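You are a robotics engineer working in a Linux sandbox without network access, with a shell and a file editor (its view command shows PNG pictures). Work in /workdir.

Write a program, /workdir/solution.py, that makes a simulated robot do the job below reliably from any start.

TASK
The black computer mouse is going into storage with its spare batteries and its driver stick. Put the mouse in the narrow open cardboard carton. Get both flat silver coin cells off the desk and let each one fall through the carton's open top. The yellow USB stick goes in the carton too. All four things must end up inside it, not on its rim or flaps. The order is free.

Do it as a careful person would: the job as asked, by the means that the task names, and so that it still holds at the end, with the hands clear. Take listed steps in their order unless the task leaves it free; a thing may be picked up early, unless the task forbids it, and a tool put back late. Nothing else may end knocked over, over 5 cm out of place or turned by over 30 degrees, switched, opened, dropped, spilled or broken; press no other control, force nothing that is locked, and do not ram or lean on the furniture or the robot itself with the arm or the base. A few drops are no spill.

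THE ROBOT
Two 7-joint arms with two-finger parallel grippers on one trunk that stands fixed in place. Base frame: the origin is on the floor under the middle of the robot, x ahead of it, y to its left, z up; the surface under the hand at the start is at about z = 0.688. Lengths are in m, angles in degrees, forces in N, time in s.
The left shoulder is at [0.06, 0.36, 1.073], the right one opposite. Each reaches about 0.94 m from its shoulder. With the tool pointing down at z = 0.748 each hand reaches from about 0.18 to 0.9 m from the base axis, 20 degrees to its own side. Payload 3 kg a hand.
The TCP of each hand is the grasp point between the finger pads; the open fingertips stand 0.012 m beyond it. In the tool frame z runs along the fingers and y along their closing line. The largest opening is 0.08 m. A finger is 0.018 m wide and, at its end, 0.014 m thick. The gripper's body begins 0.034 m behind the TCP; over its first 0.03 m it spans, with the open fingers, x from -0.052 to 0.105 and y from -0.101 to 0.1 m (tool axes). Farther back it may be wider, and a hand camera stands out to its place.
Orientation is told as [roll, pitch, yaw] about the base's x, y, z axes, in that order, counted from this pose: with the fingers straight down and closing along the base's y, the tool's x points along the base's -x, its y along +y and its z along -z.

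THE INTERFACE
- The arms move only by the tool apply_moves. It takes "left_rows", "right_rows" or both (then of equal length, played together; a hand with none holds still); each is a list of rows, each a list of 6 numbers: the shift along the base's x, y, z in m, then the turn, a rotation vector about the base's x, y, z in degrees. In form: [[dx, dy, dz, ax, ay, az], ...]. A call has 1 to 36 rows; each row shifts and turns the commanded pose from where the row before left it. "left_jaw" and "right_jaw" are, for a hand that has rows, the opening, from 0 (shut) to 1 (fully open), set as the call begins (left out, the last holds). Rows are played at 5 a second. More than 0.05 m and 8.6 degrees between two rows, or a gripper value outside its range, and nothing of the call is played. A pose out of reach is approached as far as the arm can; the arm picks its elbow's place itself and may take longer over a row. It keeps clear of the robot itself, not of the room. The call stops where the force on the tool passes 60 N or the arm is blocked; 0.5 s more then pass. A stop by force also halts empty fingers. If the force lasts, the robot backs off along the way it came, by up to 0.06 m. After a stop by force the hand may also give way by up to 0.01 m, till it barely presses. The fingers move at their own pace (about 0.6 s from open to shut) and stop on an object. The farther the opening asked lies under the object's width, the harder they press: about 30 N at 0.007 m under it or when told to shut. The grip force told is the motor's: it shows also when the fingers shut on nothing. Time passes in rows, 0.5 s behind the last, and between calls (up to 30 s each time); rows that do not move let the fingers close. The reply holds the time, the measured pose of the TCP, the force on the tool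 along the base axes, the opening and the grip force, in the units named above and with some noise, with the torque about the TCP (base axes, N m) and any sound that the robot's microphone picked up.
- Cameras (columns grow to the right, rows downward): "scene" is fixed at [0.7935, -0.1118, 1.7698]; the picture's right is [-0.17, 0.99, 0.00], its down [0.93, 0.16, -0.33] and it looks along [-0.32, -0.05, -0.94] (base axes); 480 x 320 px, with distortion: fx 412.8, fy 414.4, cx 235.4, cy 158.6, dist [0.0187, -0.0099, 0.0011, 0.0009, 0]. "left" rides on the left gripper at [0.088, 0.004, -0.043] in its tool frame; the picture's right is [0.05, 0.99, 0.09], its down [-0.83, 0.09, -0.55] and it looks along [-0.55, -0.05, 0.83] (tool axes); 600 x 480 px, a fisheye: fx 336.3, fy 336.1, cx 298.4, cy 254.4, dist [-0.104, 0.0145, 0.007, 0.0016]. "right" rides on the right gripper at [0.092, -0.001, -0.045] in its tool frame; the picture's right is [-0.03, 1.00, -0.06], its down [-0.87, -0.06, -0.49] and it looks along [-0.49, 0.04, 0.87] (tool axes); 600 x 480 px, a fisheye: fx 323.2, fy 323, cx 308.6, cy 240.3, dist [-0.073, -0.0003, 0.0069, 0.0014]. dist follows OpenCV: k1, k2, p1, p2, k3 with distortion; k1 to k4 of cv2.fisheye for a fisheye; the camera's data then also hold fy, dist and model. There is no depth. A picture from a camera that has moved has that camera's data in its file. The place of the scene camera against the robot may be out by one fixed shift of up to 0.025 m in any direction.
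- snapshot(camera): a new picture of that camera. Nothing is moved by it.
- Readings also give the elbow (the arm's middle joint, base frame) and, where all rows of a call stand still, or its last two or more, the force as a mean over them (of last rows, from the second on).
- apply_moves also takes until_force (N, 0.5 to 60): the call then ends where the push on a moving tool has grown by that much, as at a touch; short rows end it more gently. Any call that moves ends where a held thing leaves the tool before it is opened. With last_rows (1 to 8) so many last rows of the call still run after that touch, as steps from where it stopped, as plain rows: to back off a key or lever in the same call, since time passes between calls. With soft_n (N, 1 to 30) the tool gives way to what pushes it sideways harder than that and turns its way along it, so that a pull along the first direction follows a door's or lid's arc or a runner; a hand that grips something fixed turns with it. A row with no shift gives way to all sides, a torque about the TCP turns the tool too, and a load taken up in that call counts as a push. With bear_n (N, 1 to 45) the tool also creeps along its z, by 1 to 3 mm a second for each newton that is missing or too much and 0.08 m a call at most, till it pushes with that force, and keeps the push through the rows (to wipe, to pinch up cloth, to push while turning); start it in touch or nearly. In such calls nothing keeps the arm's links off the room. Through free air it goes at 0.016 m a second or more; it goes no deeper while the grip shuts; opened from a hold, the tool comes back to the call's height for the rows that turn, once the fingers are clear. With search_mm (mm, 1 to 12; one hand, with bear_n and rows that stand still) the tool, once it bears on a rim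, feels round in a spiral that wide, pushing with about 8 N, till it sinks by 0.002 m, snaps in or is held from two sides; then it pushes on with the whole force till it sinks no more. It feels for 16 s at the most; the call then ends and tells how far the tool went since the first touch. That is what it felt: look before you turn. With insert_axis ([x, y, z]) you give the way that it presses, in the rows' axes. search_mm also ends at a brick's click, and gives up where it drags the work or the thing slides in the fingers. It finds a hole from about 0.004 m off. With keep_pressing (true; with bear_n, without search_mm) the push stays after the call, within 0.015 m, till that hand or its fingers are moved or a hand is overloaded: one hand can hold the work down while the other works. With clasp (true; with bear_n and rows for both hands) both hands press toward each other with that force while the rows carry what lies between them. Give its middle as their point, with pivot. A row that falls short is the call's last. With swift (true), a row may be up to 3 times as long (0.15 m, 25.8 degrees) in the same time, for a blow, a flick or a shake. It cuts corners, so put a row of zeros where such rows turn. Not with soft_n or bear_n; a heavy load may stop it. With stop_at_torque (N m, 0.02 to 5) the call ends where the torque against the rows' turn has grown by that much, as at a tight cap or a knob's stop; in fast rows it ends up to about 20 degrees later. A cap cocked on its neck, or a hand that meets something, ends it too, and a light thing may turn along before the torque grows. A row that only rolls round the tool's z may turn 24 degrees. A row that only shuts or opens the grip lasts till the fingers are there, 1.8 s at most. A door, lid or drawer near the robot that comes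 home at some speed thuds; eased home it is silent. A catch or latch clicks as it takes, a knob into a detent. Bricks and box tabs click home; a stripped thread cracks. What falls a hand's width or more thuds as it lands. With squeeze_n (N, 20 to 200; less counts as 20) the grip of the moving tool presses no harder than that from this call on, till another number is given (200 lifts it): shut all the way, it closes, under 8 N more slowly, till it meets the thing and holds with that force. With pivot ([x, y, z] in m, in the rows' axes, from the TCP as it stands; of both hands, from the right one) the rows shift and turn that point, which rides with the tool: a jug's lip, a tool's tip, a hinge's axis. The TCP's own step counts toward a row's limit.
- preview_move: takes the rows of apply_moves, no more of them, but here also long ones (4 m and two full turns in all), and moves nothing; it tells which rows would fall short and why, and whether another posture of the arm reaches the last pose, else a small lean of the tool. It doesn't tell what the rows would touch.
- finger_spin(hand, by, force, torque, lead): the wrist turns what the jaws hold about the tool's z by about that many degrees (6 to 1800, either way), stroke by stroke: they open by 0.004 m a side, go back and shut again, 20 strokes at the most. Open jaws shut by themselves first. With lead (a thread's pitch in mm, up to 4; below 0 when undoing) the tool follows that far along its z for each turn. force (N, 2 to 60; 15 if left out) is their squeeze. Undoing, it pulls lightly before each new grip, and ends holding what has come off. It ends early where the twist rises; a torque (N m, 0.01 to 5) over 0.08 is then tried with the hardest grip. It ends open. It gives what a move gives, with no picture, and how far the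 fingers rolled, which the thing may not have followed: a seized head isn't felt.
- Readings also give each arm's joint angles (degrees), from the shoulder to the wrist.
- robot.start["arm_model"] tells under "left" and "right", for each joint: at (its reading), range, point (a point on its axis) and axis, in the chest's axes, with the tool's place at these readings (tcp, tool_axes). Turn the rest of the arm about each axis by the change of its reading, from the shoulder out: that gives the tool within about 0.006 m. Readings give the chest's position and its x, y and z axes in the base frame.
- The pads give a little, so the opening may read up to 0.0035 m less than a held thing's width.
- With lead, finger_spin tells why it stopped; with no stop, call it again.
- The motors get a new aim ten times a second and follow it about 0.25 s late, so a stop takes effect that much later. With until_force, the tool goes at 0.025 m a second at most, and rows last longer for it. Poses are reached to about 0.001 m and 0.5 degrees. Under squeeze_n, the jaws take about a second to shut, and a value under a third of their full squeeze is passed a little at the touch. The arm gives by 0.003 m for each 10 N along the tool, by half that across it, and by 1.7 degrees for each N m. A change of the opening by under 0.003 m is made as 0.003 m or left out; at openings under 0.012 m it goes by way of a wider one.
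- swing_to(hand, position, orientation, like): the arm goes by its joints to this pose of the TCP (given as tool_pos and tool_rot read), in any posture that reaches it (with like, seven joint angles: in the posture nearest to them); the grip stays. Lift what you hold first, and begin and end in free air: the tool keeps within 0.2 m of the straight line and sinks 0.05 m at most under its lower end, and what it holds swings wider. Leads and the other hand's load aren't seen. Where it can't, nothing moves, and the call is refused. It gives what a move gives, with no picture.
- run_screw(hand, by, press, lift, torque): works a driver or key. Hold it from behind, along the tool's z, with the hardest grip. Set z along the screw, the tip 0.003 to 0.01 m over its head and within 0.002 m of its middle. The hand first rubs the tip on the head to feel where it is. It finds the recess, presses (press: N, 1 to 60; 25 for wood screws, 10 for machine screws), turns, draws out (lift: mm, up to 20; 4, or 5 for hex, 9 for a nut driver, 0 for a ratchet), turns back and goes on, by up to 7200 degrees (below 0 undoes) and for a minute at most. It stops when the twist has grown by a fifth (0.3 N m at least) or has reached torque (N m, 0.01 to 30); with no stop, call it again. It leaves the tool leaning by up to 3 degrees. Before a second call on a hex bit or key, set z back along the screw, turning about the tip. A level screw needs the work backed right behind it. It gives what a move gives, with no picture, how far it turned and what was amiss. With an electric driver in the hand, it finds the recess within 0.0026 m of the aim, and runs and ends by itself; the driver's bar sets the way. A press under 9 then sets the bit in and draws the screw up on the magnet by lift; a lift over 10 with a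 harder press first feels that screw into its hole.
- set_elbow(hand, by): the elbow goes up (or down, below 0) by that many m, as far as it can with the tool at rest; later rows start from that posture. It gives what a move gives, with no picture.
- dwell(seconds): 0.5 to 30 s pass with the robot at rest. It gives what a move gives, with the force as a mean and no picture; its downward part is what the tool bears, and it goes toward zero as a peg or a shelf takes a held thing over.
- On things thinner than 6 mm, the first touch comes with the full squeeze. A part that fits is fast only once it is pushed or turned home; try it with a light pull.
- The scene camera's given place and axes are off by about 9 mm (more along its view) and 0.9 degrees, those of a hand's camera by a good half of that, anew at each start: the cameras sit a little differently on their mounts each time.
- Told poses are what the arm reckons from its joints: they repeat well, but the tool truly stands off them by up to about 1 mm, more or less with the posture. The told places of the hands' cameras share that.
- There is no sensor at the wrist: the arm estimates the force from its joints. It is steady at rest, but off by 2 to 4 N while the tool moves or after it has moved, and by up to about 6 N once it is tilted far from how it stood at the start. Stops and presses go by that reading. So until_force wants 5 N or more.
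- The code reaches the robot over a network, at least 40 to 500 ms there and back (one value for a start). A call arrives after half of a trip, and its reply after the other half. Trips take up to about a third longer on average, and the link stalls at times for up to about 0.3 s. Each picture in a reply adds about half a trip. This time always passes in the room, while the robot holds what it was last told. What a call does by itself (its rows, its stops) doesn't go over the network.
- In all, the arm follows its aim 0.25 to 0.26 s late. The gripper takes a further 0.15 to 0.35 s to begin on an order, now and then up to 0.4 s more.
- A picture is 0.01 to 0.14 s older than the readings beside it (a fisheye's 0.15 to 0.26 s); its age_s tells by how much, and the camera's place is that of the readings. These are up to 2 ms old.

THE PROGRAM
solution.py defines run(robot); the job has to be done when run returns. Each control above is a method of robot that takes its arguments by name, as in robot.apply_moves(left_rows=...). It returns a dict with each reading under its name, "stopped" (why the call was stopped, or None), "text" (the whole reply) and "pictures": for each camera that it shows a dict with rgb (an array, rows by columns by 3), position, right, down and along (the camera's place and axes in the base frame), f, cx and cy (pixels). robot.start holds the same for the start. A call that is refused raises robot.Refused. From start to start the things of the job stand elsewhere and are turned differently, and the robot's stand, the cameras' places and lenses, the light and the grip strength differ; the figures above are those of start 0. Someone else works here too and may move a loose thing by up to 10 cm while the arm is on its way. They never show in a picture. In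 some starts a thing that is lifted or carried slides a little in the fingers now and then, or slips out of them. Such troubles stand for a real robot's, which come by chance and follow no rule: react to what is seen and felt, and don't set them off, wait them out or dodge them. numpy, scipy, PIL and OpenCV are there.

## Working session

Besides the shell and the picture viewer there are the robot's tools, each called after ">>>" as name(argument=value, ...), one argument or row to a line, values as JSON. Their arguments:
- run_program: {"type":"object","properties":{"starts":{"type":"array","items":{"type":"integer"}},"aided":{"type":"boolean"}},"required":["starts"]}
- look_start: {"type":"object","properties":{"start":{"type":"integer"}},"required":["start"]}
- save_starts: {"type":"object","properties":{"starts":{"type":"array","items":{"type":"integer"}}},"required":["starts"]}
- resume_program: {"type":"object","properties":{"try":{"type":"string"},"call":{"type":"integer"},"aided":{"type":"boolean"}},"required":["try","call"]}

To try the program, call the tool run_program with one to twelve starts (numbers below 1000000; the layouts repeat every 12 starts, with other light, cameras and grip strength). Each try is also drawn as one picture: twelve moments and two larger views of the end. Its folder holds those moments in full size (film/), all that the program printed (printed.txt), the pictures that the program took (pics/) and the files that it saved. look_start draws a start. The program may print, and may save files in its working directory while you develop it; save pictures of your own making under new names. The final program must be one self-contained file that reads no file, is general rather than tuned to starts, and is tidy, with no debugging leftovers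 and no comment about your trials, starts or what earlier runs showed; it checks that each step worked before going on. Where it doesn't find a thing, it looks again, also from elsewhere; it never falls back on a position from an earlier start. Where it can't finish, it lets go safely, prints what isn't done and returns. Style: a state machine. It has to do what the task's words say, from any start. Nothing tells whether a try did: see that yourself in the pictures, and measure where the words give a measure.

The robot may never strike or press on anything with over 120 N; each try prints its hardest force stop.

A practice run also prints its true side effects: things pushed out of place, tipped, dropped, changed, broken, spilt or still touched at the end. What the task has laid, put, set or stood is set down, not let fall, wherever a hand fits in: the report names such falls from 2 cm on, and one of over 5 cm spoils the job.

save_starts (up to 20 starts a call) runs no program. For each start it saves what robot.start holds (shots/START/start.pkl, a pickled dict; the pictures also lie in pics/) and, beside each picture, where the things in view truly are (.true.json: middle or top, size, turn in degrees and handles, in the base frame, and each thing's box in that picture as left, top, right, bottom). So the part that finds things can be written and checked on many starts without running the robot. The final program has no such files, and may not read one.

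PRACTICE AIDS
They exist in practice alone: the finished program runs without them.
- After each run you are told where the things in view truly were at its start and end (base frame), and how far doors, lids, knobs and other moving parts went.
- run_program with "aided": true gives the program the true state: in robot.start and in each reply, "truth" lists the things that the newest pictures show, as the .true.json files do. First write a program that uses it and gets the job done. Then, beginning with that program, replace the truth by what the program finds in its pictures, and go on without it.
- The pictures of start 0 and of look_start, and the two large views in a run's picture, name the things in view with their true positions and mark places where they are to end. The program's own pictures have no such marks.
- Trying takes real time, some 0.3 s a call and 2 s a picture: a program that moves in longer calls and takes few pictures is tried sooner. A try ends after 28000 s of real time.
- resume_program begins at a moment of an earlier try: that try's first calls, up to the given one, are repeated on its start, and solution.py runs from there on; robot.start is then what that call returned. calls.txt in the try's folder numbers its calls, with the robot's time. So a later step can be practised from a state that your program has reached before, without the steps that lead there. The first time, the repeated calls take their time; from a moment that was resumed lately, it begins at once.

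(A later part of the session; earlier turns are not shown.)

>>> run_program(
  starts=[0,1,2,3,4,5,6,7,8,9,10,11],
  aided=true,
)

```text
start 0: the program ran to its end; ended at 22 s after 18 calls; force stops 0; side effects: none; picture: runs/004_start0/film.png
truly, at the start (base frame, m): mouse middle [0.517, -0.54, 0.709], turned -86.0 degrees; open game pad carton middle [0.673, 0.11, 0.787], turned 178.0 degrees; old coin cell middle [0.497, 0.098, 0.692], turned 3.0 degrees; coin cell middle [0.57, 0.117, 0.692], turned 112.0 degrees; usb stick middle [0.577, -0.029, 0.695], turned -53.0 degrees; monitor screen middle [0.824, -0.46, 0.923], turned to -0.0 degrees (shut -4.0, open 16.0); front keyboard h key middle [0.549, -0.26, 0.715], slid to -0.0 (shut 0.0, open 0.003); front keyboard n key middle [0.532, -0.27, 0.715], slid to -0.0 (shut 0.0, open 0.003); front keyboard b key middle [0.531, -0.252, 0.715], slid to -0.0 (shut 0.0, open 0.003); front keyboard j key middle [0.55, -0.278, 0.715], slid to -0.0 (shut 0.0, open 0.003); front keyboard space key middle [0.514, -0.256, 0.716], slid to -0.0 (shut 0.0, open 0.003); front keyboard y key middle [0.567, -0.255, 0.716], slid to -0.0 (shut 0.0, open 0.003); front keyboard g key middle [0.548, -0.243, 0.715], slid to -0.0 (shut 0.0, open 0.003); front keyboard u key middle [0.568, -0.272, 0.716], slid to -0.0 (shut 0.0, open 0.003); front keyboard m key middle [0.533, -0.288, 0.715], slid to -0.0 (shut 0.0, open 0.003); front keyboard v key middle [0.53, -0.235, 0.715], slid to -0.0 (shut 0.0, open 0.003)
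truly, at the end (base frame, m): mouse middle [0.517, -0.54, 0.709], turned -86.0 degrees; open game pad carton middle [0.673, 0.11, 0.787], turned 178.0 degrees; old coin cell middle [0.497, 0.098, 0.692], turned 3.0 degrees; coin cell middle [0.57, 0.117, 0.692], turned 112.0 degrees; usb stick middle [0.577, -0.029, 0.695], turned -53.0 degrees; microphone gain knob middle [0.442, -0.658, 0.902], turned to 0.0 degrees (shut 0.0, open 240.0); microphone middle [0.442, -0.654, 0.859], turned to -0.1 degrees (shut -20.0, open 30.0); rear keyboard left control key middle [0.649, -0.118, 0.716], slid to -0.0 (shut 0.0, open 0.003); rear keyboard caps lock key middle [0.684, -0.121, 0.715], slid to -0.0 (shut 0.0, open 0.003); rear keyboard left shift key middle [0.667, -0.126, 0.716], slid to -0.0 (shut 0.0, open 0.003); rear keyboard tab key middle [0.702, -0.119, 0.716], slid to -0.0 (shut 0.0, open 0.003); rear keyboard escape key middle [0.72, -0.114, 0.716], slid to -0.0 (shut 0.0, open 0.003); rear keyboard system key middle [0.65, -0.14, 0.716], slid to -0.0 (shut 0.0, open 0.003); front keyboard escape key middle [0.595, -0.138, 0.716], slid to -0.0 (shut 0.0, open 0.003); rear keyboard one key middle [0.72, -0.131, 0.716], slid to -0.0 (shut 0.0, open 0.003); microphone light button middle [0.409, -0.688, 0.856], slid to -0.0 (shut 0.0, open 0.002)
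truly, parts that move: monitor screen turns from -4 (shut) to 16 (open) degrees: -0 at the start, -0 to -0 on the way, -0 at the end; front keyboard h key slides from 0 (shut) to 3 (open) mm: -0 at the start, -0 to -0 on the way, -0 at the end; front keyboard n key slides from 0 (shut) to 3 (open) mm: -0 at the start, -0 to -0 on the way, -0 at the end; front keyboard b key slides from 0 (shut) to 3 (open) mm: -0 at the start, -0 to -0 on the way, -0 at the end; front keyboard j key slides from 0 (shut) to 3 (open) mm: -0 at the start, -0 to -0 on the way, -0 at the end; front keyboard space key slides from 0 (shut) to 3 (open) mm: -0 at the start, -0 to -0 on the way, -0 at the end; front keyboard y key slides from 0 (shut) to 3 (open) mm: -0 at the start, -0 to -0 on the way, -0 at the end; front keyboard g key slides from 0 (shut) to 3 (open) mm: -0 at the start, -0 to -0 on the way, -0 at the end

start 1: the program ran to its end; ended at 18 s after 18 calls; force stops 0; side effects: none; picture: runs/004_start1/film.png
truly, at the start (base frame, m): mouse middle [0.485, -0.579, 0.747], turned -89.0 degrees; open game pad carton middle [0.602, 0.093, 0.829], turned 165.0 degrees; old coin cell middle [0.504, 0.111, 0.729], turned 103.0 degrees; coin cell middle [0.485, -0.042, 0.729], turned -95.0 degrees; usb stick middle [0.578, -0.049, 0.732], turned -61.0 degrees; monitor screen middle [0.811, -0.508, 0.971], turned to -0.0 degrees (shut -4.0, open 16.0); tester remote middle [0.595, 0.255, 0.742], turned -123.0 degrees; battery tester test button middle [0.702, 0.274, 0.749], slid to -0.0 (shut 0.0, open 0.002)
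truly, at the end (base frame, m): mouse middle [0.485, -0.579, 0.747], turned -89.0 degrees; open game pad carton middle [0.602, 0.093, 0.829], turned 165.0 degrees; old coin cell middle [0.504, 0.111, 0.729], turned 103.0 degrees; coin cell middle [0.485, -0.042, 0.729], turned -95.0 degrees; usb stick middle [0.578, -0.049, 0.732], turned -61.0 degrees; microphone middle [0.401, -0.694, 0.905], turned to -0.0 degrees (shut -20.0, open 30.0); microphone light button middle [0.365, -0.729, 0.901], slid to -0.0 (shut 0.0, open 0.002); rear keyboard left control key middle [0.643, -0.142, 0.754], slid to -0.0 (shut 0.0, open 0.003); front keyboard backtick key middle [0.567, -0.161, 0.754], slid to -0.0 (shut 0.0, open 0.003); front keyboard escape key middle [0.586, -0.161, 0.754], slid to -0.0 (shut 0.0, open 0.003); front keyboard tab key middle [0.549, -0.166, 0.754], slid to -0.0 (shut 0.0, open 0.003); front keyboard caps lock key middle [0.53, -0.168, 0.753], slid to -0.0 (shut 0.0, open 0.003); microphone mute button middle [0.367, -0.744, 0.904], slid to -0.0 (shut 0.0, open 0.002); rear keyboard left shift key middle [0.661, -0.152, 0.754], slid to -0.0 (shut 0.0, open 0.003); front keyboard left control key middle [0.493, -0.164, 0.754], slid to -0.0 (shut 0.0, open 0.003); front keyboard one key middle [0.567, -0.179, 0.754], slid to -0.0 (shut 0.0, open 0.003)
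truly, parts that move: monitor screen turns from -4 (shut) to 16 (open) degrees: -0 at the start, -0 to -0 on the way, -0 at the end; battery tester test button slides from 0 (shut) to 2 (open) mm: -0 at the start, -0 to -0 on the way, -0 at the end; front keyboard f eight key slides from 0 (shut) to 3 (open) mm: -0 at the start, -0 to -0 on the way, -0 at the end; front keyboard f seven key slides from 0 (shut) to 3 (open) mm: -0 at the start, -0 to -0 on the way, -0 at the end; front keyboard nine key slides from 0 (shut) to 3 (open) mm: -0 at the start, -0 to -0 on the way, -0 at the end; front keyboard f nine key slides from 0 (shut) to 3 (open) mm: -0 at the start, -0 to -0 on the way, -0 at the end; front keyboard zero key slides from 0 (shut) to 3 (open) mm: -0 at the start, -0 to -0 on the way, -0 at the end; front keyboard f six key slides from 0 (shut) to 3 (open) mm: -0 at the start, -0 to -0 on the way, -0 at the end

start 2: the program ran to its end; ended at 18 s after 18 calls; force stops 0; side effects: none; picture: runs/004_start2/film.png
truly, at the start (base frame, m): mouse middle [0.676, -0.359, 0.818], turned -78.0 degrees; open game pad carton middle [0.798, 0.316, 0.908], turned 127.0 degrees; old coin cell middle [0.704, 0.246, 0.799], turned -166.0 degrees; coin cell middle [0.561, 0.3, 0.799], turned -136.0 degrees; usb stick middle [0.661, 0.241, 0.802], turned -157.0 degrees
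truly, at the end (base frame, m): mouse middle [0.676, -0.359, 0.818], turned -78.0 degrees; open game pad carton middle [0.798, 0.316, 0.908], turned 127.0 degrees; old coin cell middle [0.704, 0.246, 0.799], turned -166.0 degrees; coin cell middle [0.561, 0.3, 0.799], turned -136.0 degrees; usb stick middle [0.661, 0.241, 0.802], turned -157.0 degrees; rear keyboard left control key middle [0.754, 0.145, 0.826], slid to -0.0 (shut 0.0, open 0.004); rear keyboard caps lock key middle [0.795, 0.147, 0.826], slid to -0.0 (shut 0.0, open 0.004); rear keyboard left shift key middle [0.776, 0.138, 0.826], slid to -0.0 (shut 0.0, open 0.004); rear keyboard tab key middle [0.814, 0.153, 0.826], slid to -0.0 (shut 0.0, open 0.004); rear keyboard escape key middle [0.833, 0.162, 0.826], slid to -0.0 (shut 0.0, open 0.004); rear keyboard system key middle [0.758, 0.12, 0.826], slid to -0.0 (shut 0.0, open 0.004); rear keyboard one key middle [0.837, 0.142, 0.826], slid to -0.0 (shut 0.0, open 0.004); rear keyboard q key middle [0.819, 0.128, 0.826], slid to -0.0 (shut 0.0, open 0.004); rear keyboard a key middle [0.8, 0.119, 0.826], slid to -0.0 (shut 0.0, open 0.004); rear keyboard z key middle [0.782, 0.106, 0.826], slid to -0.0 (shut 0.0, open 0.004); front keyboard escape key middle [0.696, 0.113, 0.826], slid to -0.0 (shut 0.0, open 0.004)
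truly, parts that move: front keyboard space key slides from 0 (shut) to 4 (open) mm: -0 at the start, -0 to -0 on the way, -0 at the end; front keyboard left alt key slides from 0 (shut) to 4 (open) mm: -0 at the start, -0 to -0 on the way, -0 at the end; front keyboard b key slides from 0 (shut) to 4 (open) mm: -0 at the start, -0 to -0 on the way, -0 at the end; front keyboard v key slides from 0 (shut) to 4 (open) mm: -0 at the start, -0 to -0 on the way, -0 at the end; front keyboard n key slides from 0 (shut) to 4 (open) mm: -0 at the start, -0 to -0 on the way, -0 at the end; front keyboard c key slides from 0 (shut) to 4 (open) mm: -0 at the start, -0 to -0 on the way, -0 at the end; front keyboard right alt key slides from 0 (shut) to 4 (open) mm: -0 at the start, -0 to -0 on the way, -0 at the end; front keyboard m key slides from 0 (shut) to 4 (open) mm: -0 at the start, -0 to -0 on the way, -0 at the end

start 3: the program ran to its end; ended at 20 s after 18 calls; force stops 0; side effects: none; picture: runs/004_start3/film.png
truly, at the start (base frame, m): mouse middle [0.519, -0.329, 0.805], turned -77.0 degrees; open game pad carton middle [0.69, 0.49, 0.892], turned 87.0 degrees; old coin cell middle [0.423, 0.28, 0.786], turned -80.0 degrees; coin cell middle [0.427, 0.21, 0.786], turned 10.0 degrees; usb stick middle [0.493, 0.266, 0.788], turned 123.0 degrees
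truly, at the end (base frame, m): mouse middle [0.519, -0.329, 0.805], turned -77.0 degrees; open game pad carton middle [0.69, 0.49, 0.892], turned 87.0 degrees; old coin cell middle [0.423, 0.28, 0.786], turned -80.0 degrees; coin cell middle [0.427, 0.21, 0.786], turned 10.0 degrees; usb stick middle [0.493, 0.266, 0.788], turned 123.0 degrees; microphone gain knob middle [0.455, -0.474, 1.024], turned to 0.0 degrees (shut 0.0, open 240.0); microphone middle [0.454, -0.469, 0.975], turned to -0.1 degrees (shut -20.0, open 30.0); microphone light button middle [0.424, -0.514, 0.972], slid to -0.0 (shut 0.0, open 0.002); rear keyboard escape key middle [0.671, 0.185, 0.812], slid to -0.0 (shut 0.0, open 0.004); microphone mute button middle [0.429, -0.53, 0.975], slid to -0.0 (shut 0.0, open 0.002); rear keyboard tab key middle [0.653, 0.176, 0.812], slid to -0.0 (shut 0.0, open 0.004); rear keyboard one key middle [0.675, 0.165, 0.812], slid to -0.0 (shut 0.0, open 0.004); rear keyboard caps lock key middle [0.633, 0.17, 0.812], slid to -0.0 (shut 0.0, open 0.004); battery tester test button middle [0.56, 0.627, 0.807], slid to -0.0 (shut 0.0, open 0.002); front keyboard left arrow key middle [0.503, -0.185, 0.812], slid to -0.0 (shut 0.0, open 0.004); front keyboard down arrow key middle [0.507, -0.204, 0.812], slid to -0.0 (shut 0.0, open 0.004)
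truly, parts that move: monitor screen turns from -4 (shut) to 16 (open) degrees: -0.1 at the start, -0.1 to -0.1 on the way, -0.1 at the end; front keyboard right control key slides from 0 (shut) to 4 (open) mm: -0 at the start, -0 to -0 on the way, -0 at the end; front keyboard left arrow key slides from 0 (shut) to 4 (open) mm: -0 at the start, -0 to -0 on the way, -0 at the end; front keyboard right shift key slides from 0 (shut) to 4 (open) mm: -0 at the start, -0 to -0 on the way, -0 at the end; front keyboard down arrow key slides from 0 (shut) to 4 (open) mm: -0 at the start, -0 to -0 on the way, -0 at the end; front keyboard menu key slides from 0 (shut) to 4 (open) mm: -0 at the start, -0 to -0 on the way, -0 at the end; front keyboard up arrow key slides from 0 (shut) to 4 (open) mm: -0 at the start, -0 to -0 on the way, -0 at the end; front keyboard enter key slides from 0 (shut) to 4 (open) mm: -0 at the start, -0 to -0 on the way, -0 at the end

start 4: the program ran to its end; ended at 18 s after 18 calls; force stops 0; side effects: none; picture: runs/004_start4/film.png
truly, at the start (base frame, m): mouse middle [0.564, -0.567, 0.816], turned -82.0 degrees; open game pad carton middle [0.78, 0.244, 0.906], turned 67.0 degrees; old coin cell middle [0.567, 0.17, 0.796], turned -98.0 degrees; coin cell middle [0.502, 0.194, 0.796], turned 144.0 degrees; usb stick middle [0.589, 0.028, 0.799], turned -171.0 degrees; front keyboard r key middle [0.589, -0.191, 0.823], slid to -0.0 (shut 0.0, open 0.004); front keyboard e key middle [0.586, -0.171, 0.823], slid to -0.0 (shut 0.0, open 0.004); front keyboard f key middle [0.569, -0.199, 0.823], slid to -0.0 (shut 0.0, open 0.004); front keyboard t key middle [0.592, -0.212, 0.823], slid to -0.0 (shut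 0.0, open 0.004); front keyboard d key middle [0.567, -0.179, 0.823], slid to -0.0 (shut 0.0, open 0.004); front keyboard four key middle [0.608, -0.178, 0.824], slid to -0.0 (shut 0.0, open 0.004); front keyboard five key middle [0.611, -0.199, 0.824], slid to -0.0 (shut 0.0, open 0.004); front keyboard g key middle [0.572, -0.22, 0.823], slid to -0.0 (shut 0.0, open 0.004); front keyboard c key middle [0.548, -0.192, 0.823], slid to -0.0 (shut 0.0, open 0.004); front keyboard three key middle [0.605, -0.158, 0.824], slid to -0.0 (shut 0.0, open 0.004); front keyboard v key middle [0.55, -0.212, 0.823], slid to -0.0 (shut 0.0, open 0.004)
truly, at the end (base frame, m): mouse middle [0.564, -0.567, 0.816], turned -82.0 degrees; open game pad carton middle [0.78, 0.244, 0.906], turned 67.0 degrees; old coin cell middle [0.567, 0.17, 0.796], turned -98.0 degrees; coin cell middle [0.502, 0.194, 0.796], turned 144.0 degrees; usb stick middle [0.589, 0.028, 0.799], turned -171.0 degrees; microphone gain knob middle [0.488, -0.711, 1.04], turned to 0.0 degrees (shut 0.0, open 240.0); microphone middle [0.487, -0.705, 0.99], turned to -0.0 degrees (shut -20.0, open 30.0); microphone light button middle [0.453, -0.749, 0.987], slid to -0.0 (shut 0.0, open 0.002); rear keyboard escape key middle [0.758, -0.054, 0.824], slid to -0.0 (shut 0.0, open 0.004); rear keyboard tab key middle [0.738, -0.062, 0.823], slid to -0.0 (shut 0.0, open 0.004); microphone mute button middle [0.457, -0.765, 0.99], slid to -0.0 (shut 0.0, open 0.002); rear keyboard caps lock key middle [0.718, -0.067, 0.823], slid to -0.0 (shut 0.0, open 0.004); battery tester test button middle [0.675, 0.393, 0.818], slid to -0.0 (shut 0.0, open 0.002); rear keyboard left control key middle [0.677, -0.066, 0.823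], slid to -0.0 (shut 0.0, open 0.004); rear keyboard one key middle [0.76, -0.075, 0.824], slid to -0.0 (shut 0.0, open 0.004); rear keyboard left shift key middle [0.698, -0.074, 0.823], slid to -0.0 (shut 0.0, open 0.004)
truly, parts that move: front keyboard r key slides from 0 (shut) to 4 (open) mm: -0 at the start, -0 to -0 on the way, -0 at the end; front keyboard e key slides from 0 (shut) to 4 (open) mm: -0 at the start, -0 to -0 on the way, -0 at the end; front keyboard f key slides from 0 (shut) to 4 (open) mm: -0 at the start, -0 to -0 on the way, -0 at the end; front keyboard t key slides from 0 (shut) to 4 (open) mm: -0 at the start, -0 to -0 on the way, -0 at the end; front keyboard d key slides from 0 (shut) to 4 (open) mm: -0 at the start, -0 to -0 on the way, -0 at the end; front keyboard four key slides from 0 (shut) to 4 (open) mm: -0 at the start, -0 to -0 on the way, -0 at the end; front keyboard five key slides from 0 (shut) to 4 (open) mm: -0 at the start, -0 to -0 on the way, -0 at the end; front keyboard g key slides from 0 (shut) to 4 (open) mm: -0 at the start, -0 to -0 on the way, -0 at the end

start 5: the program ran to its end; ended at 18 s after 18 calls; force stops 0; side effects: none; picture: runs/004_start5/film.png
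truly, at the start (base frame, m): mouse middle [0.666, -0.562, 0.746], turned -76.0 degrees; open game pad carton middle [0.732, 0.125, 0.828], turned 156.0 degrees; old coin cell middle [0.628, 0.127, 0.728], turned 20.0 degrees; coin cell middle [0.553, 0.082, 0.728], turned -100.0 degrees; usb stick middle [0.627, -0.024, 0.73], turned 166.0 degrees
truly, at the end (base frame, m): mouse middle [0.666, -0.562, 0.746], turned -76.0 degrees; open game pad carton middle [0.732, 0.125, 0.828], turned 156.0 degrees; old coin cell middle [0.628, 0.127, 0.728], turned 20.0 degrees; coin cell middle [0.553, 0.082, 0.728], turned -100.0 degrees; usb stick middle [0.627, -0.024, 0.73], turned 166.0 degrees; rear keyboard left control key middle [0.724, -0.101, 0.753], slid to -0.0 (shut 0.0, open 0.003); rear keyboard caps lock key middle [0.761, -0.098, 0.752], slid to -0.0 (shut 0.0, open 0.003); rear keyboard left shift key middle [0.744, -0.106, 0.752], slid to -0.0 (shut 0.0, open 0.003); rear keyboard tab key middle [0.778, -0.092, 0.753], slid to -0.0 (shut 0.0, open 0.003); rear keyboard escape key middle [0.796, -0.083, 0.753], slid to -0.0 (shut 0.0, open 0.003); microphone middle [0.61, -0.693, 0.904], turned to -0.0 degrees (shut -20.0, open 30.0); rear keyboard system key middle [0.728, -0.124, 0.753], slid to -0.0 (shut 0.0, open 0.003); front keyboard escape key middle [0.672, -0.132, 0.753], slid to -0.0 (shut 0.0, open 0.003); rear keyboard one key middle [0.799, -0.101, 0.753], slid to -0.0 (shut 0.0, open 0.003); rear keyboard q key middle [0.783, -0.114, 0.753], slid to -0.0 (shut 0.0, open 0.003); rear keyboard a key middle [0.766, -0.123, 0.752], slid to -0.0 (shut 0.0, open 0.003)
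truly, parts that move: front keyboard space key slides from 0 (shut) to 3 (open) mm: -0 at the start, -0 to -0 on the way, -0 at the end; front keyboard left alt key slides from 0 (shut) to 3 (open) mm: -0 at the start, -0 to -0 on the way, -0 at the end; front keyboard v key slides from 0 (shut) to 3 (open) mm: -0 at the start, -0 to -0 on the way, -0 at the end; front keyboard c key slides from 0 (shut) to 3 (open) mm: -0 at the start, -0 to -0 on the way, -0 at the end; front keyboard system key slides from 0 (shut) to 3 (open) mm: -0 at the start, -0 to -0 on the way, -0 at the end; front keyboard b key slides from 0 (shut) to 3 (open) mm: -0 at the start, -0 to -0 on the way, -0 at the end; front keyboard x key slides from 0 (shut) to 3 (open) mm: -0 at the start, -0 to -0 on the way, -0 at the end; front keyboard n key slides from 0 (shut) to 3 (open) mm: -0 at the start, -0 to -0 on the way, -0 at the end

start 6: the program ran to its end; ended at 21 s after 18 calls; force stops 0; side effects: none; picture: runs/004_start6/film.png
truly, at the start (base frame, m): mouse middle [0.419, -0.37, 0.819], turned -88.0 degrees; open game pad carton middle [0.685, 0.287, 0.909], turned 54.0 degrees; old coin cell middle [0.382, 0.272, 0.799], turned 135.0 degrees; coin cell middle [0.383, 0.384, 0.799], turned -149.0 degrees; usb stick middle [0.487, 0.213, 0.802], turned 99.0 degrees; monitor screen middle [0.776, -0.282, 1.067], turned to -0.1 degrees (shut -4.0, open 16.0)
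truly, at the end (base frame, m): mouse middle [0.419, -0.37, 0.819], turned -88.0 degrees; open game pad carton middle [0.685, 0.287, 0.909], turned 54.0 degrees; old coin cell middle [0.382, 0.272, 0.799], turned 135.0 degrees; coin cell middle [0.383, 0.384, 0.799], turned -149.0 degrees; usb stick middle [0.487, 0.213, 0.802], turned 99.0 degrees; rear keyboard escape key middle [0.636, 0.114, 0.827], slid to -0.0 (shut 0.0, open 0.004); rear keyboard tab key middle [0.616, 0.107, 0.827], slid to -0.0 (shut 0.0, open 0.004); rear keyboard one key middle [0.638, 0.094, 0.827], slid to -0.0 (shut 0.0, open 0.004); rear keyboard caps lock key middle [0.596, 0.103, 0.826], slid to -0.0 (shut 0.0, open 0.004); rear keyboard q key middle [0.618, 0.082, 0.826], slid to -0.0 (shut 0.0, open 0.004); rear keyboard two key middle [0.639, 0.073, 0.827], slid to -0.0 (shut 0.0, open 0.004); rear keyboard left shift key middle [0.576, 0.097, 0.826], slid to -0.0 (shut 0.0, open 0.004); microphone gain knob middle [0.343, -0.531, 1.043], turned to 0.0 degrees (shut 0.0, open 240.0); rear keyboard a key middle [0.598, 0.075, 0.826], slid to -0.0 (shut 0.0, open 0.004); rear keyboard w key middle [0.62, 0.061, 0.826], slid to -0.0 (shut 0.0, open 0.004); rear keyboard three key middle [0.641, 0.053, 0.827], slid to -0.0 (shut 0.0, open 0.004)
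truly, parts that move: monitor screen turns from -4 (shut) to 16 (open) degrees: -0.1 at the start, -0.1 to -0.1 on the way, -0.1 at the end; front keyboard right control key slides from 0 (shut) to 4 (open) mm: -0 at the start, -0 to -0 on the way, -0 at the end; front keyboard menu key slides from 0 (shut) to 4 (open) mm: -0 at the start, -0 to -0 on the way, -0 at the end; front keyboard left arrow key slides from 0 (shut) to 4 (open) mm: -0 at the start, -0 to -0 on the way, -0 at the end; front keyboard right shift key slides from 0 (shut) to 4 (open) mm: -0 at the start, -0 to -0 on the way, -0 at the end; front keyboard function key slides from 0 (shut) to 4 (open) mm: -0 at the start, -0 to -0 on the way, -0 at the end; front keyboard down arrow key slides from 0 (shut) to 4 (open) mm: -0 at the start, -0 to -0 on the way, -0 at the end; front keyboard enter key slides from 0 (shut) to 4 (open) mm: -0 at the start, -0 to -0 on the way, -0 at the end

start 7: the program ran to its end; ended at 18 s after 18 calls; force stops 0; side effects: none; picture: runs/004_start7/film.png
truly, at the start (base frame, m): mouse middle [0.599, -0.653, 0.797], turned -82.0 degrees; open game pad carton middle [0.867, -0.008, 0.883], turned -14.0 degrees; old coin cell middle [0.608, 0.098, 0.778], turned -44.0 degrees; coin cell middle [0.632, -0.012, 0.778], turned 10.0 degrees; usb stick middle [0.646, -0.072, 0.781], turned 2.0 degrees; front keyboard left alt key middle [0.566, -0.262, 0.804], slid to -0.0 (shut 0.0, open 0.004); front keyboard space key middle [0.575, -0.335, 0.805], slid to -0.0 (shut 0.0, open 0.004); front keyboard system key middle [0.563, -0.237, 0.804], slid to -0.0 (shut 0.0, open 0.004); front keyboard c key middle [0.589, -0.291, 0.804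], slid to -0.0 (shut 0.0, open 0.004); front keyboard x key middle [0.587, -0.271, 0.804], slid to -0.0 (shut 0.0, open 0.004); front keyboard v key middle [0.592, -0.311, 0.804], slid to -0.0 (shut 0.0, open 0.004); front keyboard z key middle [0.584, -0.252, 0.804], slid to -0.0 (shut 0.0, open 0.004); front keyboard b key middle [0.594, -0.33, 0.804], slid to -0.0 (shut 0.0, open 0.004); front keyboard left control key middle [0.559, -0.213, 0.804], slid to -0.0 (shut 0.0, open 0.004); front keyboard n key middle [0.596, -0.35, 0.804], slid to -0.0 (shut 0.0, open 0.004); front keyboard left shift key middle [0.58, -0.22, 0.804], slid to -0.0 (shut 0.0, open 0.004)
truly, at the end (base frame, m): mouse middle [0.599, -0.653, 0.797], turned -82.0 degrees; open game pad carton middle [0.867, -0.008, 0.883], turned -14.0 degrees; old coin cell middle [0.608, 0.098, 0.778], turned -44.0 degrees; coin cell middle [0.632, -0.012, 0.778], turned 10.0 degrees; usb stick middle [0.646, -0.072, 0.781], turned 2.0 degrees; microphone gain knob middle [0.524, -0.79, 1.013], turned to 0.0 degrees (shut 0.0, open 240.0); microphone middle [0.523, -0.785, 0.965], turned to -0.1 degrees (shut -20.0, open 30.0); rear keyboard left control key middle [0.716, -0.172, 0.804], slid to -0.0 (shut 0.0, open 0.004); rear keyboard left shift key middle [0.736, -0.18, 0.804], slid to -0.0 (shut 0.0, open 0.004); rear keyboard caps lock key middle [0.755, -0.173, 0.804], slid to -0.0 (shut 0.0, open 0.004); front keyboard escape key middle [0.657, -0.198, 0.805], slid to -0.0 (shut 0.0, open 0.004); front keyboard backtick key middle [0.638, -0.2, 0.805], slid to -0.0 (shut 0.0, open 0.004); rear keyboard tab key middle [0.775, -0.168, 0.804], slid to -0.0 (shut 0.0, open 0.004); rear keyboard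 system key middle [0.718, -0.196, 0.804], slid to -0.0 (shut 0.0, open 0.004); microphone light button middle [0.49, -0.826, 0.962], slid to -0.0 (shut 0.0, open 0.002); rear keyboard escape key middle [0.794, -0.162, 0.805], slid to -0.0 (shut 0.0, open 0.004)
truly, parts that move: front keyboard left alt key slides from 0 (shut) to 4 (open) mm: -0 at the start, -0 to -0 on the way, -0 at the end; front keyboard space key slides from 0 (shut) to 4 (open) mm: -0 at the start, -0 to -0 on the way, -0 at the end; front keyboard system key slides from 0 (shut) to 4 (open) mm: -0 at the start, -0 to -0 on the way, -0 at the end; front keyboard c key slides from 0 (shut) to 4 (open) mm: -0 at the start, -0 to -0 on the way, -0 at the end; front keyboard x key slides from 0 (shut) to 4 (open) mm: -0 at the start, -0 to -0 on the way, -0 at the end; front keyboard v key slides from 0 (shut) to 4 (open) mm: -0 at the start, -0 to -0 on the way, -0 at the end; front keyboard z key slides from 0 (shut) to 4 (open) mm: -0 at the start, -0 to -0 on the way, -0 at the end; front keyboard b key slides from 0 (shut) to 4 (open) mm: -0 at the start, -0 to -0 on the way, -0 at the end

start 8: the program ran to its end; ended at 21 s after 18 calls; force stops 0; side effects: none; picture: runs/004_start8/film.png
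truly, at the start (base frame, m): mouse middle [0.515, -0.578, 0.779], turned -87.0 degrees; open game pad carton middle [0.55, 0.141, 0.866], turned 65.0 degrees; old coin cell middle [0.679, 0.056, 0.76], turned -157.0 degrees; coin cell middle [0.699, 0.026, 0.76], turned -179.0 degrees; usb stick middle [0.601, -0.018, 0.763], turned 159.0 degrees; monitor screen middle [0.859, -0.494, 1.017], turned to -0.1 degrees (shut -4.0, open 16.0); front keyboard seven key middle [0.597, -0.271, 0.786], slid to -0.0 (shut 0.0, open 0.004); front keyboard six key middle [0.596, -0.251, 0.786], slid to -0.0 (shut 0.0, open 0.004); front keyboard y key middle [0.577, -0.262, 0.786], slid to -0.0 (shut 0.0, open 0.004); front keyboard u key middle [0.577, -0.281, 0.786], slid to -0.0 (shut 0.0, open 0.004); front keyboard f five key middle [0.616, -0.26, 0.787], slid to -0.0 (shut 0.0, open 0.004); front keyboard eight key middle [0.597, -0.29, 0.786], slid to -0.0 (shut 0.0, open 0.004); front keyboard f six key middle [0.617, -0.28, 0.787], slid to -0.0 (shut 0.0, open 0.004); front keyboard t key middle [0.576, -0.242, 0.786], slid to -0.0 (shut 0.0, open 0.004); front keyboard five key middle [0.595, -0.231, 0.786], slid to -0.0 (shut 0.0, open 0.004); front keyboard h key middle [0.557, -0.267, 0.786], slid to -0.0 (shut 0.0, open 0.004)
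truly, at the end (base frame, m): mouse middle [0.515, -0.578, 0.779], turned -87.0 degrees; open game pad carton middle [0.55, 0.141, 0.866], turned 65.0 degrees; old coin cell middle [0.679, 0.056, 0.76], turned -157.0 degrees; coin cell middle [0.699, 0.026, 0.76], turned -179.0 degrees; usb stick middle [0.601, -0.018, 0.763], turned 159.0 degrees; microphone gain knob middle [0.43, -0.707, 0.994], turned to 0.0 degrees (shut 0.0, open 240.0); microphone middle [0.43, -0.702, 0.946], turned to -0.1 degrees (shut -20.0, open 30.0); microphone light button middle [0.393, -0.74, 0.942], slid to -0.0 (shut 0.0, open 0.002); front keyboard left control key middle [0.513, -0.139, 0.786], slid to -0.0 (shut 0.0, open 0.004); microphone mute button middle [0.395, -0.756, 0.945], slid to -0.0 (shut 0.0, open 0.002); front keyboard caps lock key middle [0.552, -0.142, 0.786], slid to -0.0 (shut 0.0, open 0.004); front keyboard tab key middle [0.572, -0.139, 0.786], slid to -0.0 (shut 0.0, open 0.004); front keyboard backtick key middle [0.591, -0.133, 0.786], slid to -0.0 (shut 0.0, open 0.004); front keyboard left shift key middle [0.533, -0.148, 0.786], slid to -0.0 (shut 0.0, open 0.004); front keyboard escape key middle [0.611, -0.132, 0.787], slid to -0.0 (shut 0.0, open 0.004); front keyboard system key middle [0.514, -0.163, 0.786], slid to -0.0 (shut 0.0, open 0.004)
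truly, parts that move: monitor screen turns from -4 (shut) to 16 (open) degrees: -0.1 at the start, -0.1 to -0.1 on the way, -0.1 at the end; front keyboard seven key slides from 0 (shut) to 4 (open) mm: -0 at the start, -0 to -0 on the way, -0 at the end; front keyboard six key slides from 0 (shut) to 4 (open) mm: -0 at the start, -0 to -0 on the way, -0 at the end; front keyboard y key slides from 0 (shut) to 4 (open) mm: -0 at the start, -0 to -0 on the way, -0 at the end; front keyboard u key slides from 0 (shut) to 4 (open) mm: -0 at the start, -0 to -0 on the way, -0 at the end; front keyboard f five key slides from 0 (shut) to 4 (open) mm: -0 at the start, -0 to -0 on the way, -0 at the end; front keyboard eight key slides from 0 (shut) to 4 (open) mm: -0 at the start, -0 to -0 on the way, -0 at the end; front keyboard f six key slides from 0 (shut) to 4 (open) mm: -0 at the start, -0 to -0 on the way, -0 at the end

start 9: the program ran to its end; ended at 17 s after 18 calls; force stops 0; side effects: none; picture: runs/004_start9/film.png
truly, at the start (base frame, m): mouse middle [0.532, -0.479, 0.719], turned -81.0 degrees; open game pad carton middle [0.75, 0.101, 0.796], turned -119.0 degrees; old coin cell middle [0.499, 0.188, 0.702], turned 110.0 degrees; coin cell middle [0.501, -0.031, 0.702], turned 166.0 degrees; usb stick middle [0.567, 0.038, 0.704], turned 124.0 degrees; monitor screen middle [0.831, -0.372, 0.933], turned to -0.0 degrees (shut -4.0, open 16.0); front keyboard f ten key middle [0.606, -0.281, 0.726], slid to -0.0 (shut 0.0, open 0.003); front keyboard f eleven key middle [0.609, -0.298, 0.726], slid to -0.0 (shut 0.0, open 0.003); front keyboard equal key middle [0.589, -0.283, 0.726], slid to -0.0 (shut 0.0, open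 0.003); front keyboard backspace key middle [0.593, -0.309, 0.726], slid to -0.0 (shut 0.0, open 0.003); front keyboard f nine key middle [0.604, -0.263, 0.726], slid to -0.0 (shut 0.0, open 0.003); front keyboard f twelve key middle [0.611, -0.316, 0.726], slid to -0.0 (shut 0.0, open 0.003); front keyboard minus key middle [0.586, -0.266, 0.726], slid to -0.0 (shut 0.0, open 0.003); front keyboard right bracket key middle [0.573, -0.295, 0.725], slid to -0.0 (shut 0.0, open 0.003); front keyboard left bracket key middle [0.57, -0.277, 0.725], slid to -0.0 (shut 0.0, open 0.003); front keyboard backslash key middle [0.576, -0.316, 0.725], slid to -0.0 (shut 0.0, open 0.003)
truly, at the end (base frame, m): mouse middle [0.532, -0.479, 0.719], turned -81.0 degrees; open game pad carton middle [0.75, 0.101, 0.796], turned -119.0 degrees; old coin cell middle [0.499, 0.188, 0.702], turned 110.0 degrees; coin cell middle [0.501, -0.031, 0.702], turned 166.0 degrees; usb stick middle [0.567, 0.038, 0.704], turned 124.0 degrees; rear keyboard escape key middle [0.697, -0.036, 0.726], slid to -0.0 (shut 0.0, open 0.003); rear keyboard tab key middle [0.68, -0.042, 0.725], slid to -0.0 (shut 0.0, open 0.003); rear keyboard caps lock key middle [0.663, -0.047, 0.725], slid to -0.0 (shut 0.0, open 0.003); rear keyboard one key middle [0.699, -0.053, 0.726], slid to -0.0 (shut 0.0, open 0.003); rear keyboard left shift key middle [0.646, -0.053, 0.725], slid to -0.0 (shut 0.0, open 0.003); rear keyboard q key middle [0.683, -0.064, 0.725], slid to -0.0 (shut 0.0, open 0.003); rear keyboard left control key middle [0.627, -0.046, 0.725], slid to -0.0 (shut 0.0, open 0.003); rear keyboard two key middle [0.701, -0.071, 0.726], slid to -0.0 (shut 0.0, open 0.003); rear keyboard a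 key middle [0.666, -0.071, 0.725], slid to -0.0 (shut 0.0, open 0.003); rear keyboard w key middle [0.685, -0.082, 0.725], slid to -0.0 (shut 0.0, open 0.003); rear keyboard system key middle [0.63, -0.068, 0.725], slid to -0.0 (shut 0.0, open 0.003)
truly, parts that move: monitor screen turns from -4 (shut) to 16 (open) degrees: -0 at the start, -0 to -0 on the way, -0 at the end; front keyboard f ten key slides from 0 (shut) to 3 (open) mm: -0 at the start, -0 to -0 on the way, -0 at the end; front keyboard f eleven key slides from 0 (shut) to 3 (open) mm: -0 at the start, -0 to -0 on the way, -0 at the end; front keyboard equal key slides from 0 (shut) to 3 (open) mm: -0 at the start, -0 to -0 on the way, -0 at the end; front keyboard backspace key slides from 0 (shut) to 3 (open) mm: -0 at the start, -0 to -0 on the way, -0 at the end; front keyboard f nine key slides from 0 (shut) to 3 (open) mm: -0 at the start, -0 to -0 on the way, -0 at the end; front keyboard f twelve key slides from 0 (shut) to 3 (open) mm: -0 at the start, -0 to -0 on the way, -0 at the end; front keyboard minus key slides from 0 (shut) to 3 (open) mm: -0 at the start, -0 to -0 on the way, -0 at the end

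start 10: the program ran to its end; ended at 17 s after 18 calls; force stops 0; side effects: none; picture: runs/004_start10/film.png
truly, at the start (base frame, m): mouse middle [0.606, -0.463, 0.739], turned -78.0 degrees; open game pad carton middle [0.662, 0.202, 0.819], turned 155.0 degrees; old coin cell middle [0.632, 0.025, 0.721], turned 66.0 degrees; coin cell middle [0.528, 0.224, 0.721], turned -125.0 degrees; usb stick middle [0.61, 0.082, 0.724], turned -34.0 degrees; monitor screen middle [0.91, -0.337, 0.96], turned to -0.0 degrees (shut -4.0, open 16.0)
truly, at the end (base frame, m): mouse middle [0.606, -0.463, 0.739], turned -78.0 degrees; open game pad carton middle [0.662, 0.202, 0.819], turned 155.0 degrees; old coin cell middle [0.632, 0.025, 0.721], turned 66.0 degrees; coin cell middle [0.528, 0.224, 0.721], turned -125.0 degrees; usb stick middle [0.61, 0.082, 0.724], turned -34.0 degrees; microphone gain knob middle [0.546, -0.594, 0.938], turned to 0.0 degrees (shut 0.0, open 240.0); rear keyboard left control key middle [0.683, -0.012, 0.745], slid to -0.0 (shut 0.0, open 0.003); rear keyboard left shift key middle [0.702, -0.018, 0.745], slid to -0.0 (shut 0.0, open 0.003); rear keyboard caps lock key middle [0.719, -0.01, 0.745], slid to -0.0 (shut 0.0, open 0.003); rear keyboard tab key middle [0.737, -0.005, 0.745], slid to -0.0 (shut 0.0, open 0.003); front keyboard escape key middle [0.631, -0.04, 0.746], slid to -0.0 (shut 0.0, open 0.003); rear keyboard system key middle [0.686, -0.034, 0.745], slid to -0.0 (shut 0.0, open 0.003); rear keyboard escape key middle [0.754, 0.003, 0.746], slid to -0.0 (shut 0.0, open 0.003); front keyboard backtick key middle [0.613, -0.043, 0.746], slid to -0.0 (shut 0.0, open 0.003); microphone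 middle [0.545, -0.589, 0.894], turned to -0.0 degrees (shut -20.0, open 30.0); rear keyboard a key middle [0.724, -0.035, 0.745], slid to -0.0 (shut 0.0, open 0.003)
truly, parts that move: monitor screen turns from -4 (shut) to 16 (open) degrees: -0 at the start, -0 to -0 on the way, -0 at the end; front keyboard n key slides from 0 (shut) to 3 (open) mm: -0 at the start, -0 to -0 on the way, -0 at the end; front keyboard j key slides from 0 (shut) to 3 (open) mm: -0 at the start, -0 to -0 on the way, -0 at the end; front keyboard m key slides from 0 (shut) to 3 (open) mm: -0 at the start, -0 to -0 on the way, -0 at the end; front keyboard h key slides from 0 (shut) to 3 (open) mm: -0 at the start, -0 to -0 on the way, -0 at the end; front keyboard b key slides from 0 (shut) to 3 (open) mm: -0 at the start, -0 to -0 on the way, -0 at the end; front keyboard space key slides from 0 (shut) to 3 (open) mm: -0 at the start, -0 to -0 on the way, -0 at the end; front keyboard u key slides from 0 (shut) to 3 (open) mm: -0 at the start, -0 to -0 on the way, -0 at the end

start 11: the program ran to its end; ended at 23 s after 18 calls; force stops 0; side effects: none; picture: runs/004_start11/film.png
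truly, at the start (base frame, m): mouse middle [0.583, -0.618, 0.79], turned -88.0 degrees; open game pad carton middle [0.889, -0.015, 0.876], turned -5.0 degrees; old coin cell middle [0.638, 0.108, 0.771], turned 68.0 degrees; coin cell middle [0.782, 0.118, 0.771], turned -62.0 degrees; usb stick middle [0.68, -0.037, 0.774], turned -51.0 degrees
truly, at the end (base frame, m): mouse middle [0.583, -0.618, 0.79], turned -88.0 degrees; open game pad carton middle [0.889, -0.015, 0.876], turned -5.0 degrees; old coin cell middle [0.638, 0.108, 0.771], turned 68.0 degrees; coin cell middle [0.782, 0.118, 0.771], turned -62.0 degrees; usb stick middle [0.68, -0.037, 0.774], turned -51.0 degrees; microphone gain knob middle [0.495, -0.747, 1.006], turned to 0.0 degrees (shut 0.0, open 240.0); microphone middle [0.495, -0.742, 0.958], turned to -0.0 degrees (shut -20.0, open 30.0); rear keyboard left control key middle [0.744, -0.152, 0.797], slid to -0.0 (shut 0.0, open 0.004); front keyboard escape key middle [0.684, -0.173, 0.798], slid to -0.0 (shut 0.0, open 0.004); front keyboard backtick key middle [0.664, -0.174, 0.798], slid to -0.0 (shut 0.0, open 0.004); front keyboard tab key middle [0.644, -0.179, 0.797], slid to -0.0 (shut 0.0, open 0.004); microphone light button middle [0.458, -0.779, 0.954], slid to -0.0 (shut 0.0, open 0.002); front keyboard caps lock key middle [0.625, -0.182, 0.797], slid to -0.0 (shut 0.0, open 0.004); rear keyboard left shift key middle [0.764, -0.162, 0.797], slid to -0.0 (shut 0.0, open 0.004); front keyboard one key middle [0.665, -0.193, 0.798], slid to -0.0 (shut 0.0, open 0.004); rear keyboard system key middle [0.744, -0.177, 0.797], slid to -0.0 (shut 0.0, open 0.004)
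truly, parts that move: front keyboard right control key slides from 0 (shut) to 4 (open) mm: -0 at the start, -0 to -0 on the way, -0 at the end; front keyboard left arrow key slides from 0 (shut) to 4 (open) mm: -0 at the start, -0 to -0 on the way, -0 at the end; front keyboard menu key slides from 0 (shut) to 4 (open) mm: -0 at the start, -0 to -0 on the way, -0 at the end; front keyboard down arrow key slides from 0 (shut) to 4 (open) mm: -0 at the start, -0 to -0 on the way, -0 at the end; front keyboard right shift key slides from 0 (shut) to 4 (open) mm: -0 at the start, -0 to -0 on the way, -0 at the end; front keyboard up arrow key slides from 0 (shut) to 4 (open) mm: -0 at the start, -0 to -0 on the way, -0 at the end; front keyboard right arrow key slides from 0 (shut) to 4 (open) mm: -0 at the start, -0 to -0 on the way, -0 at the end; front keyboard function key slides from 0 (shut) to 4 (open) mm: -0 at the start, -0 to -0 on the way, -0 at the end
```

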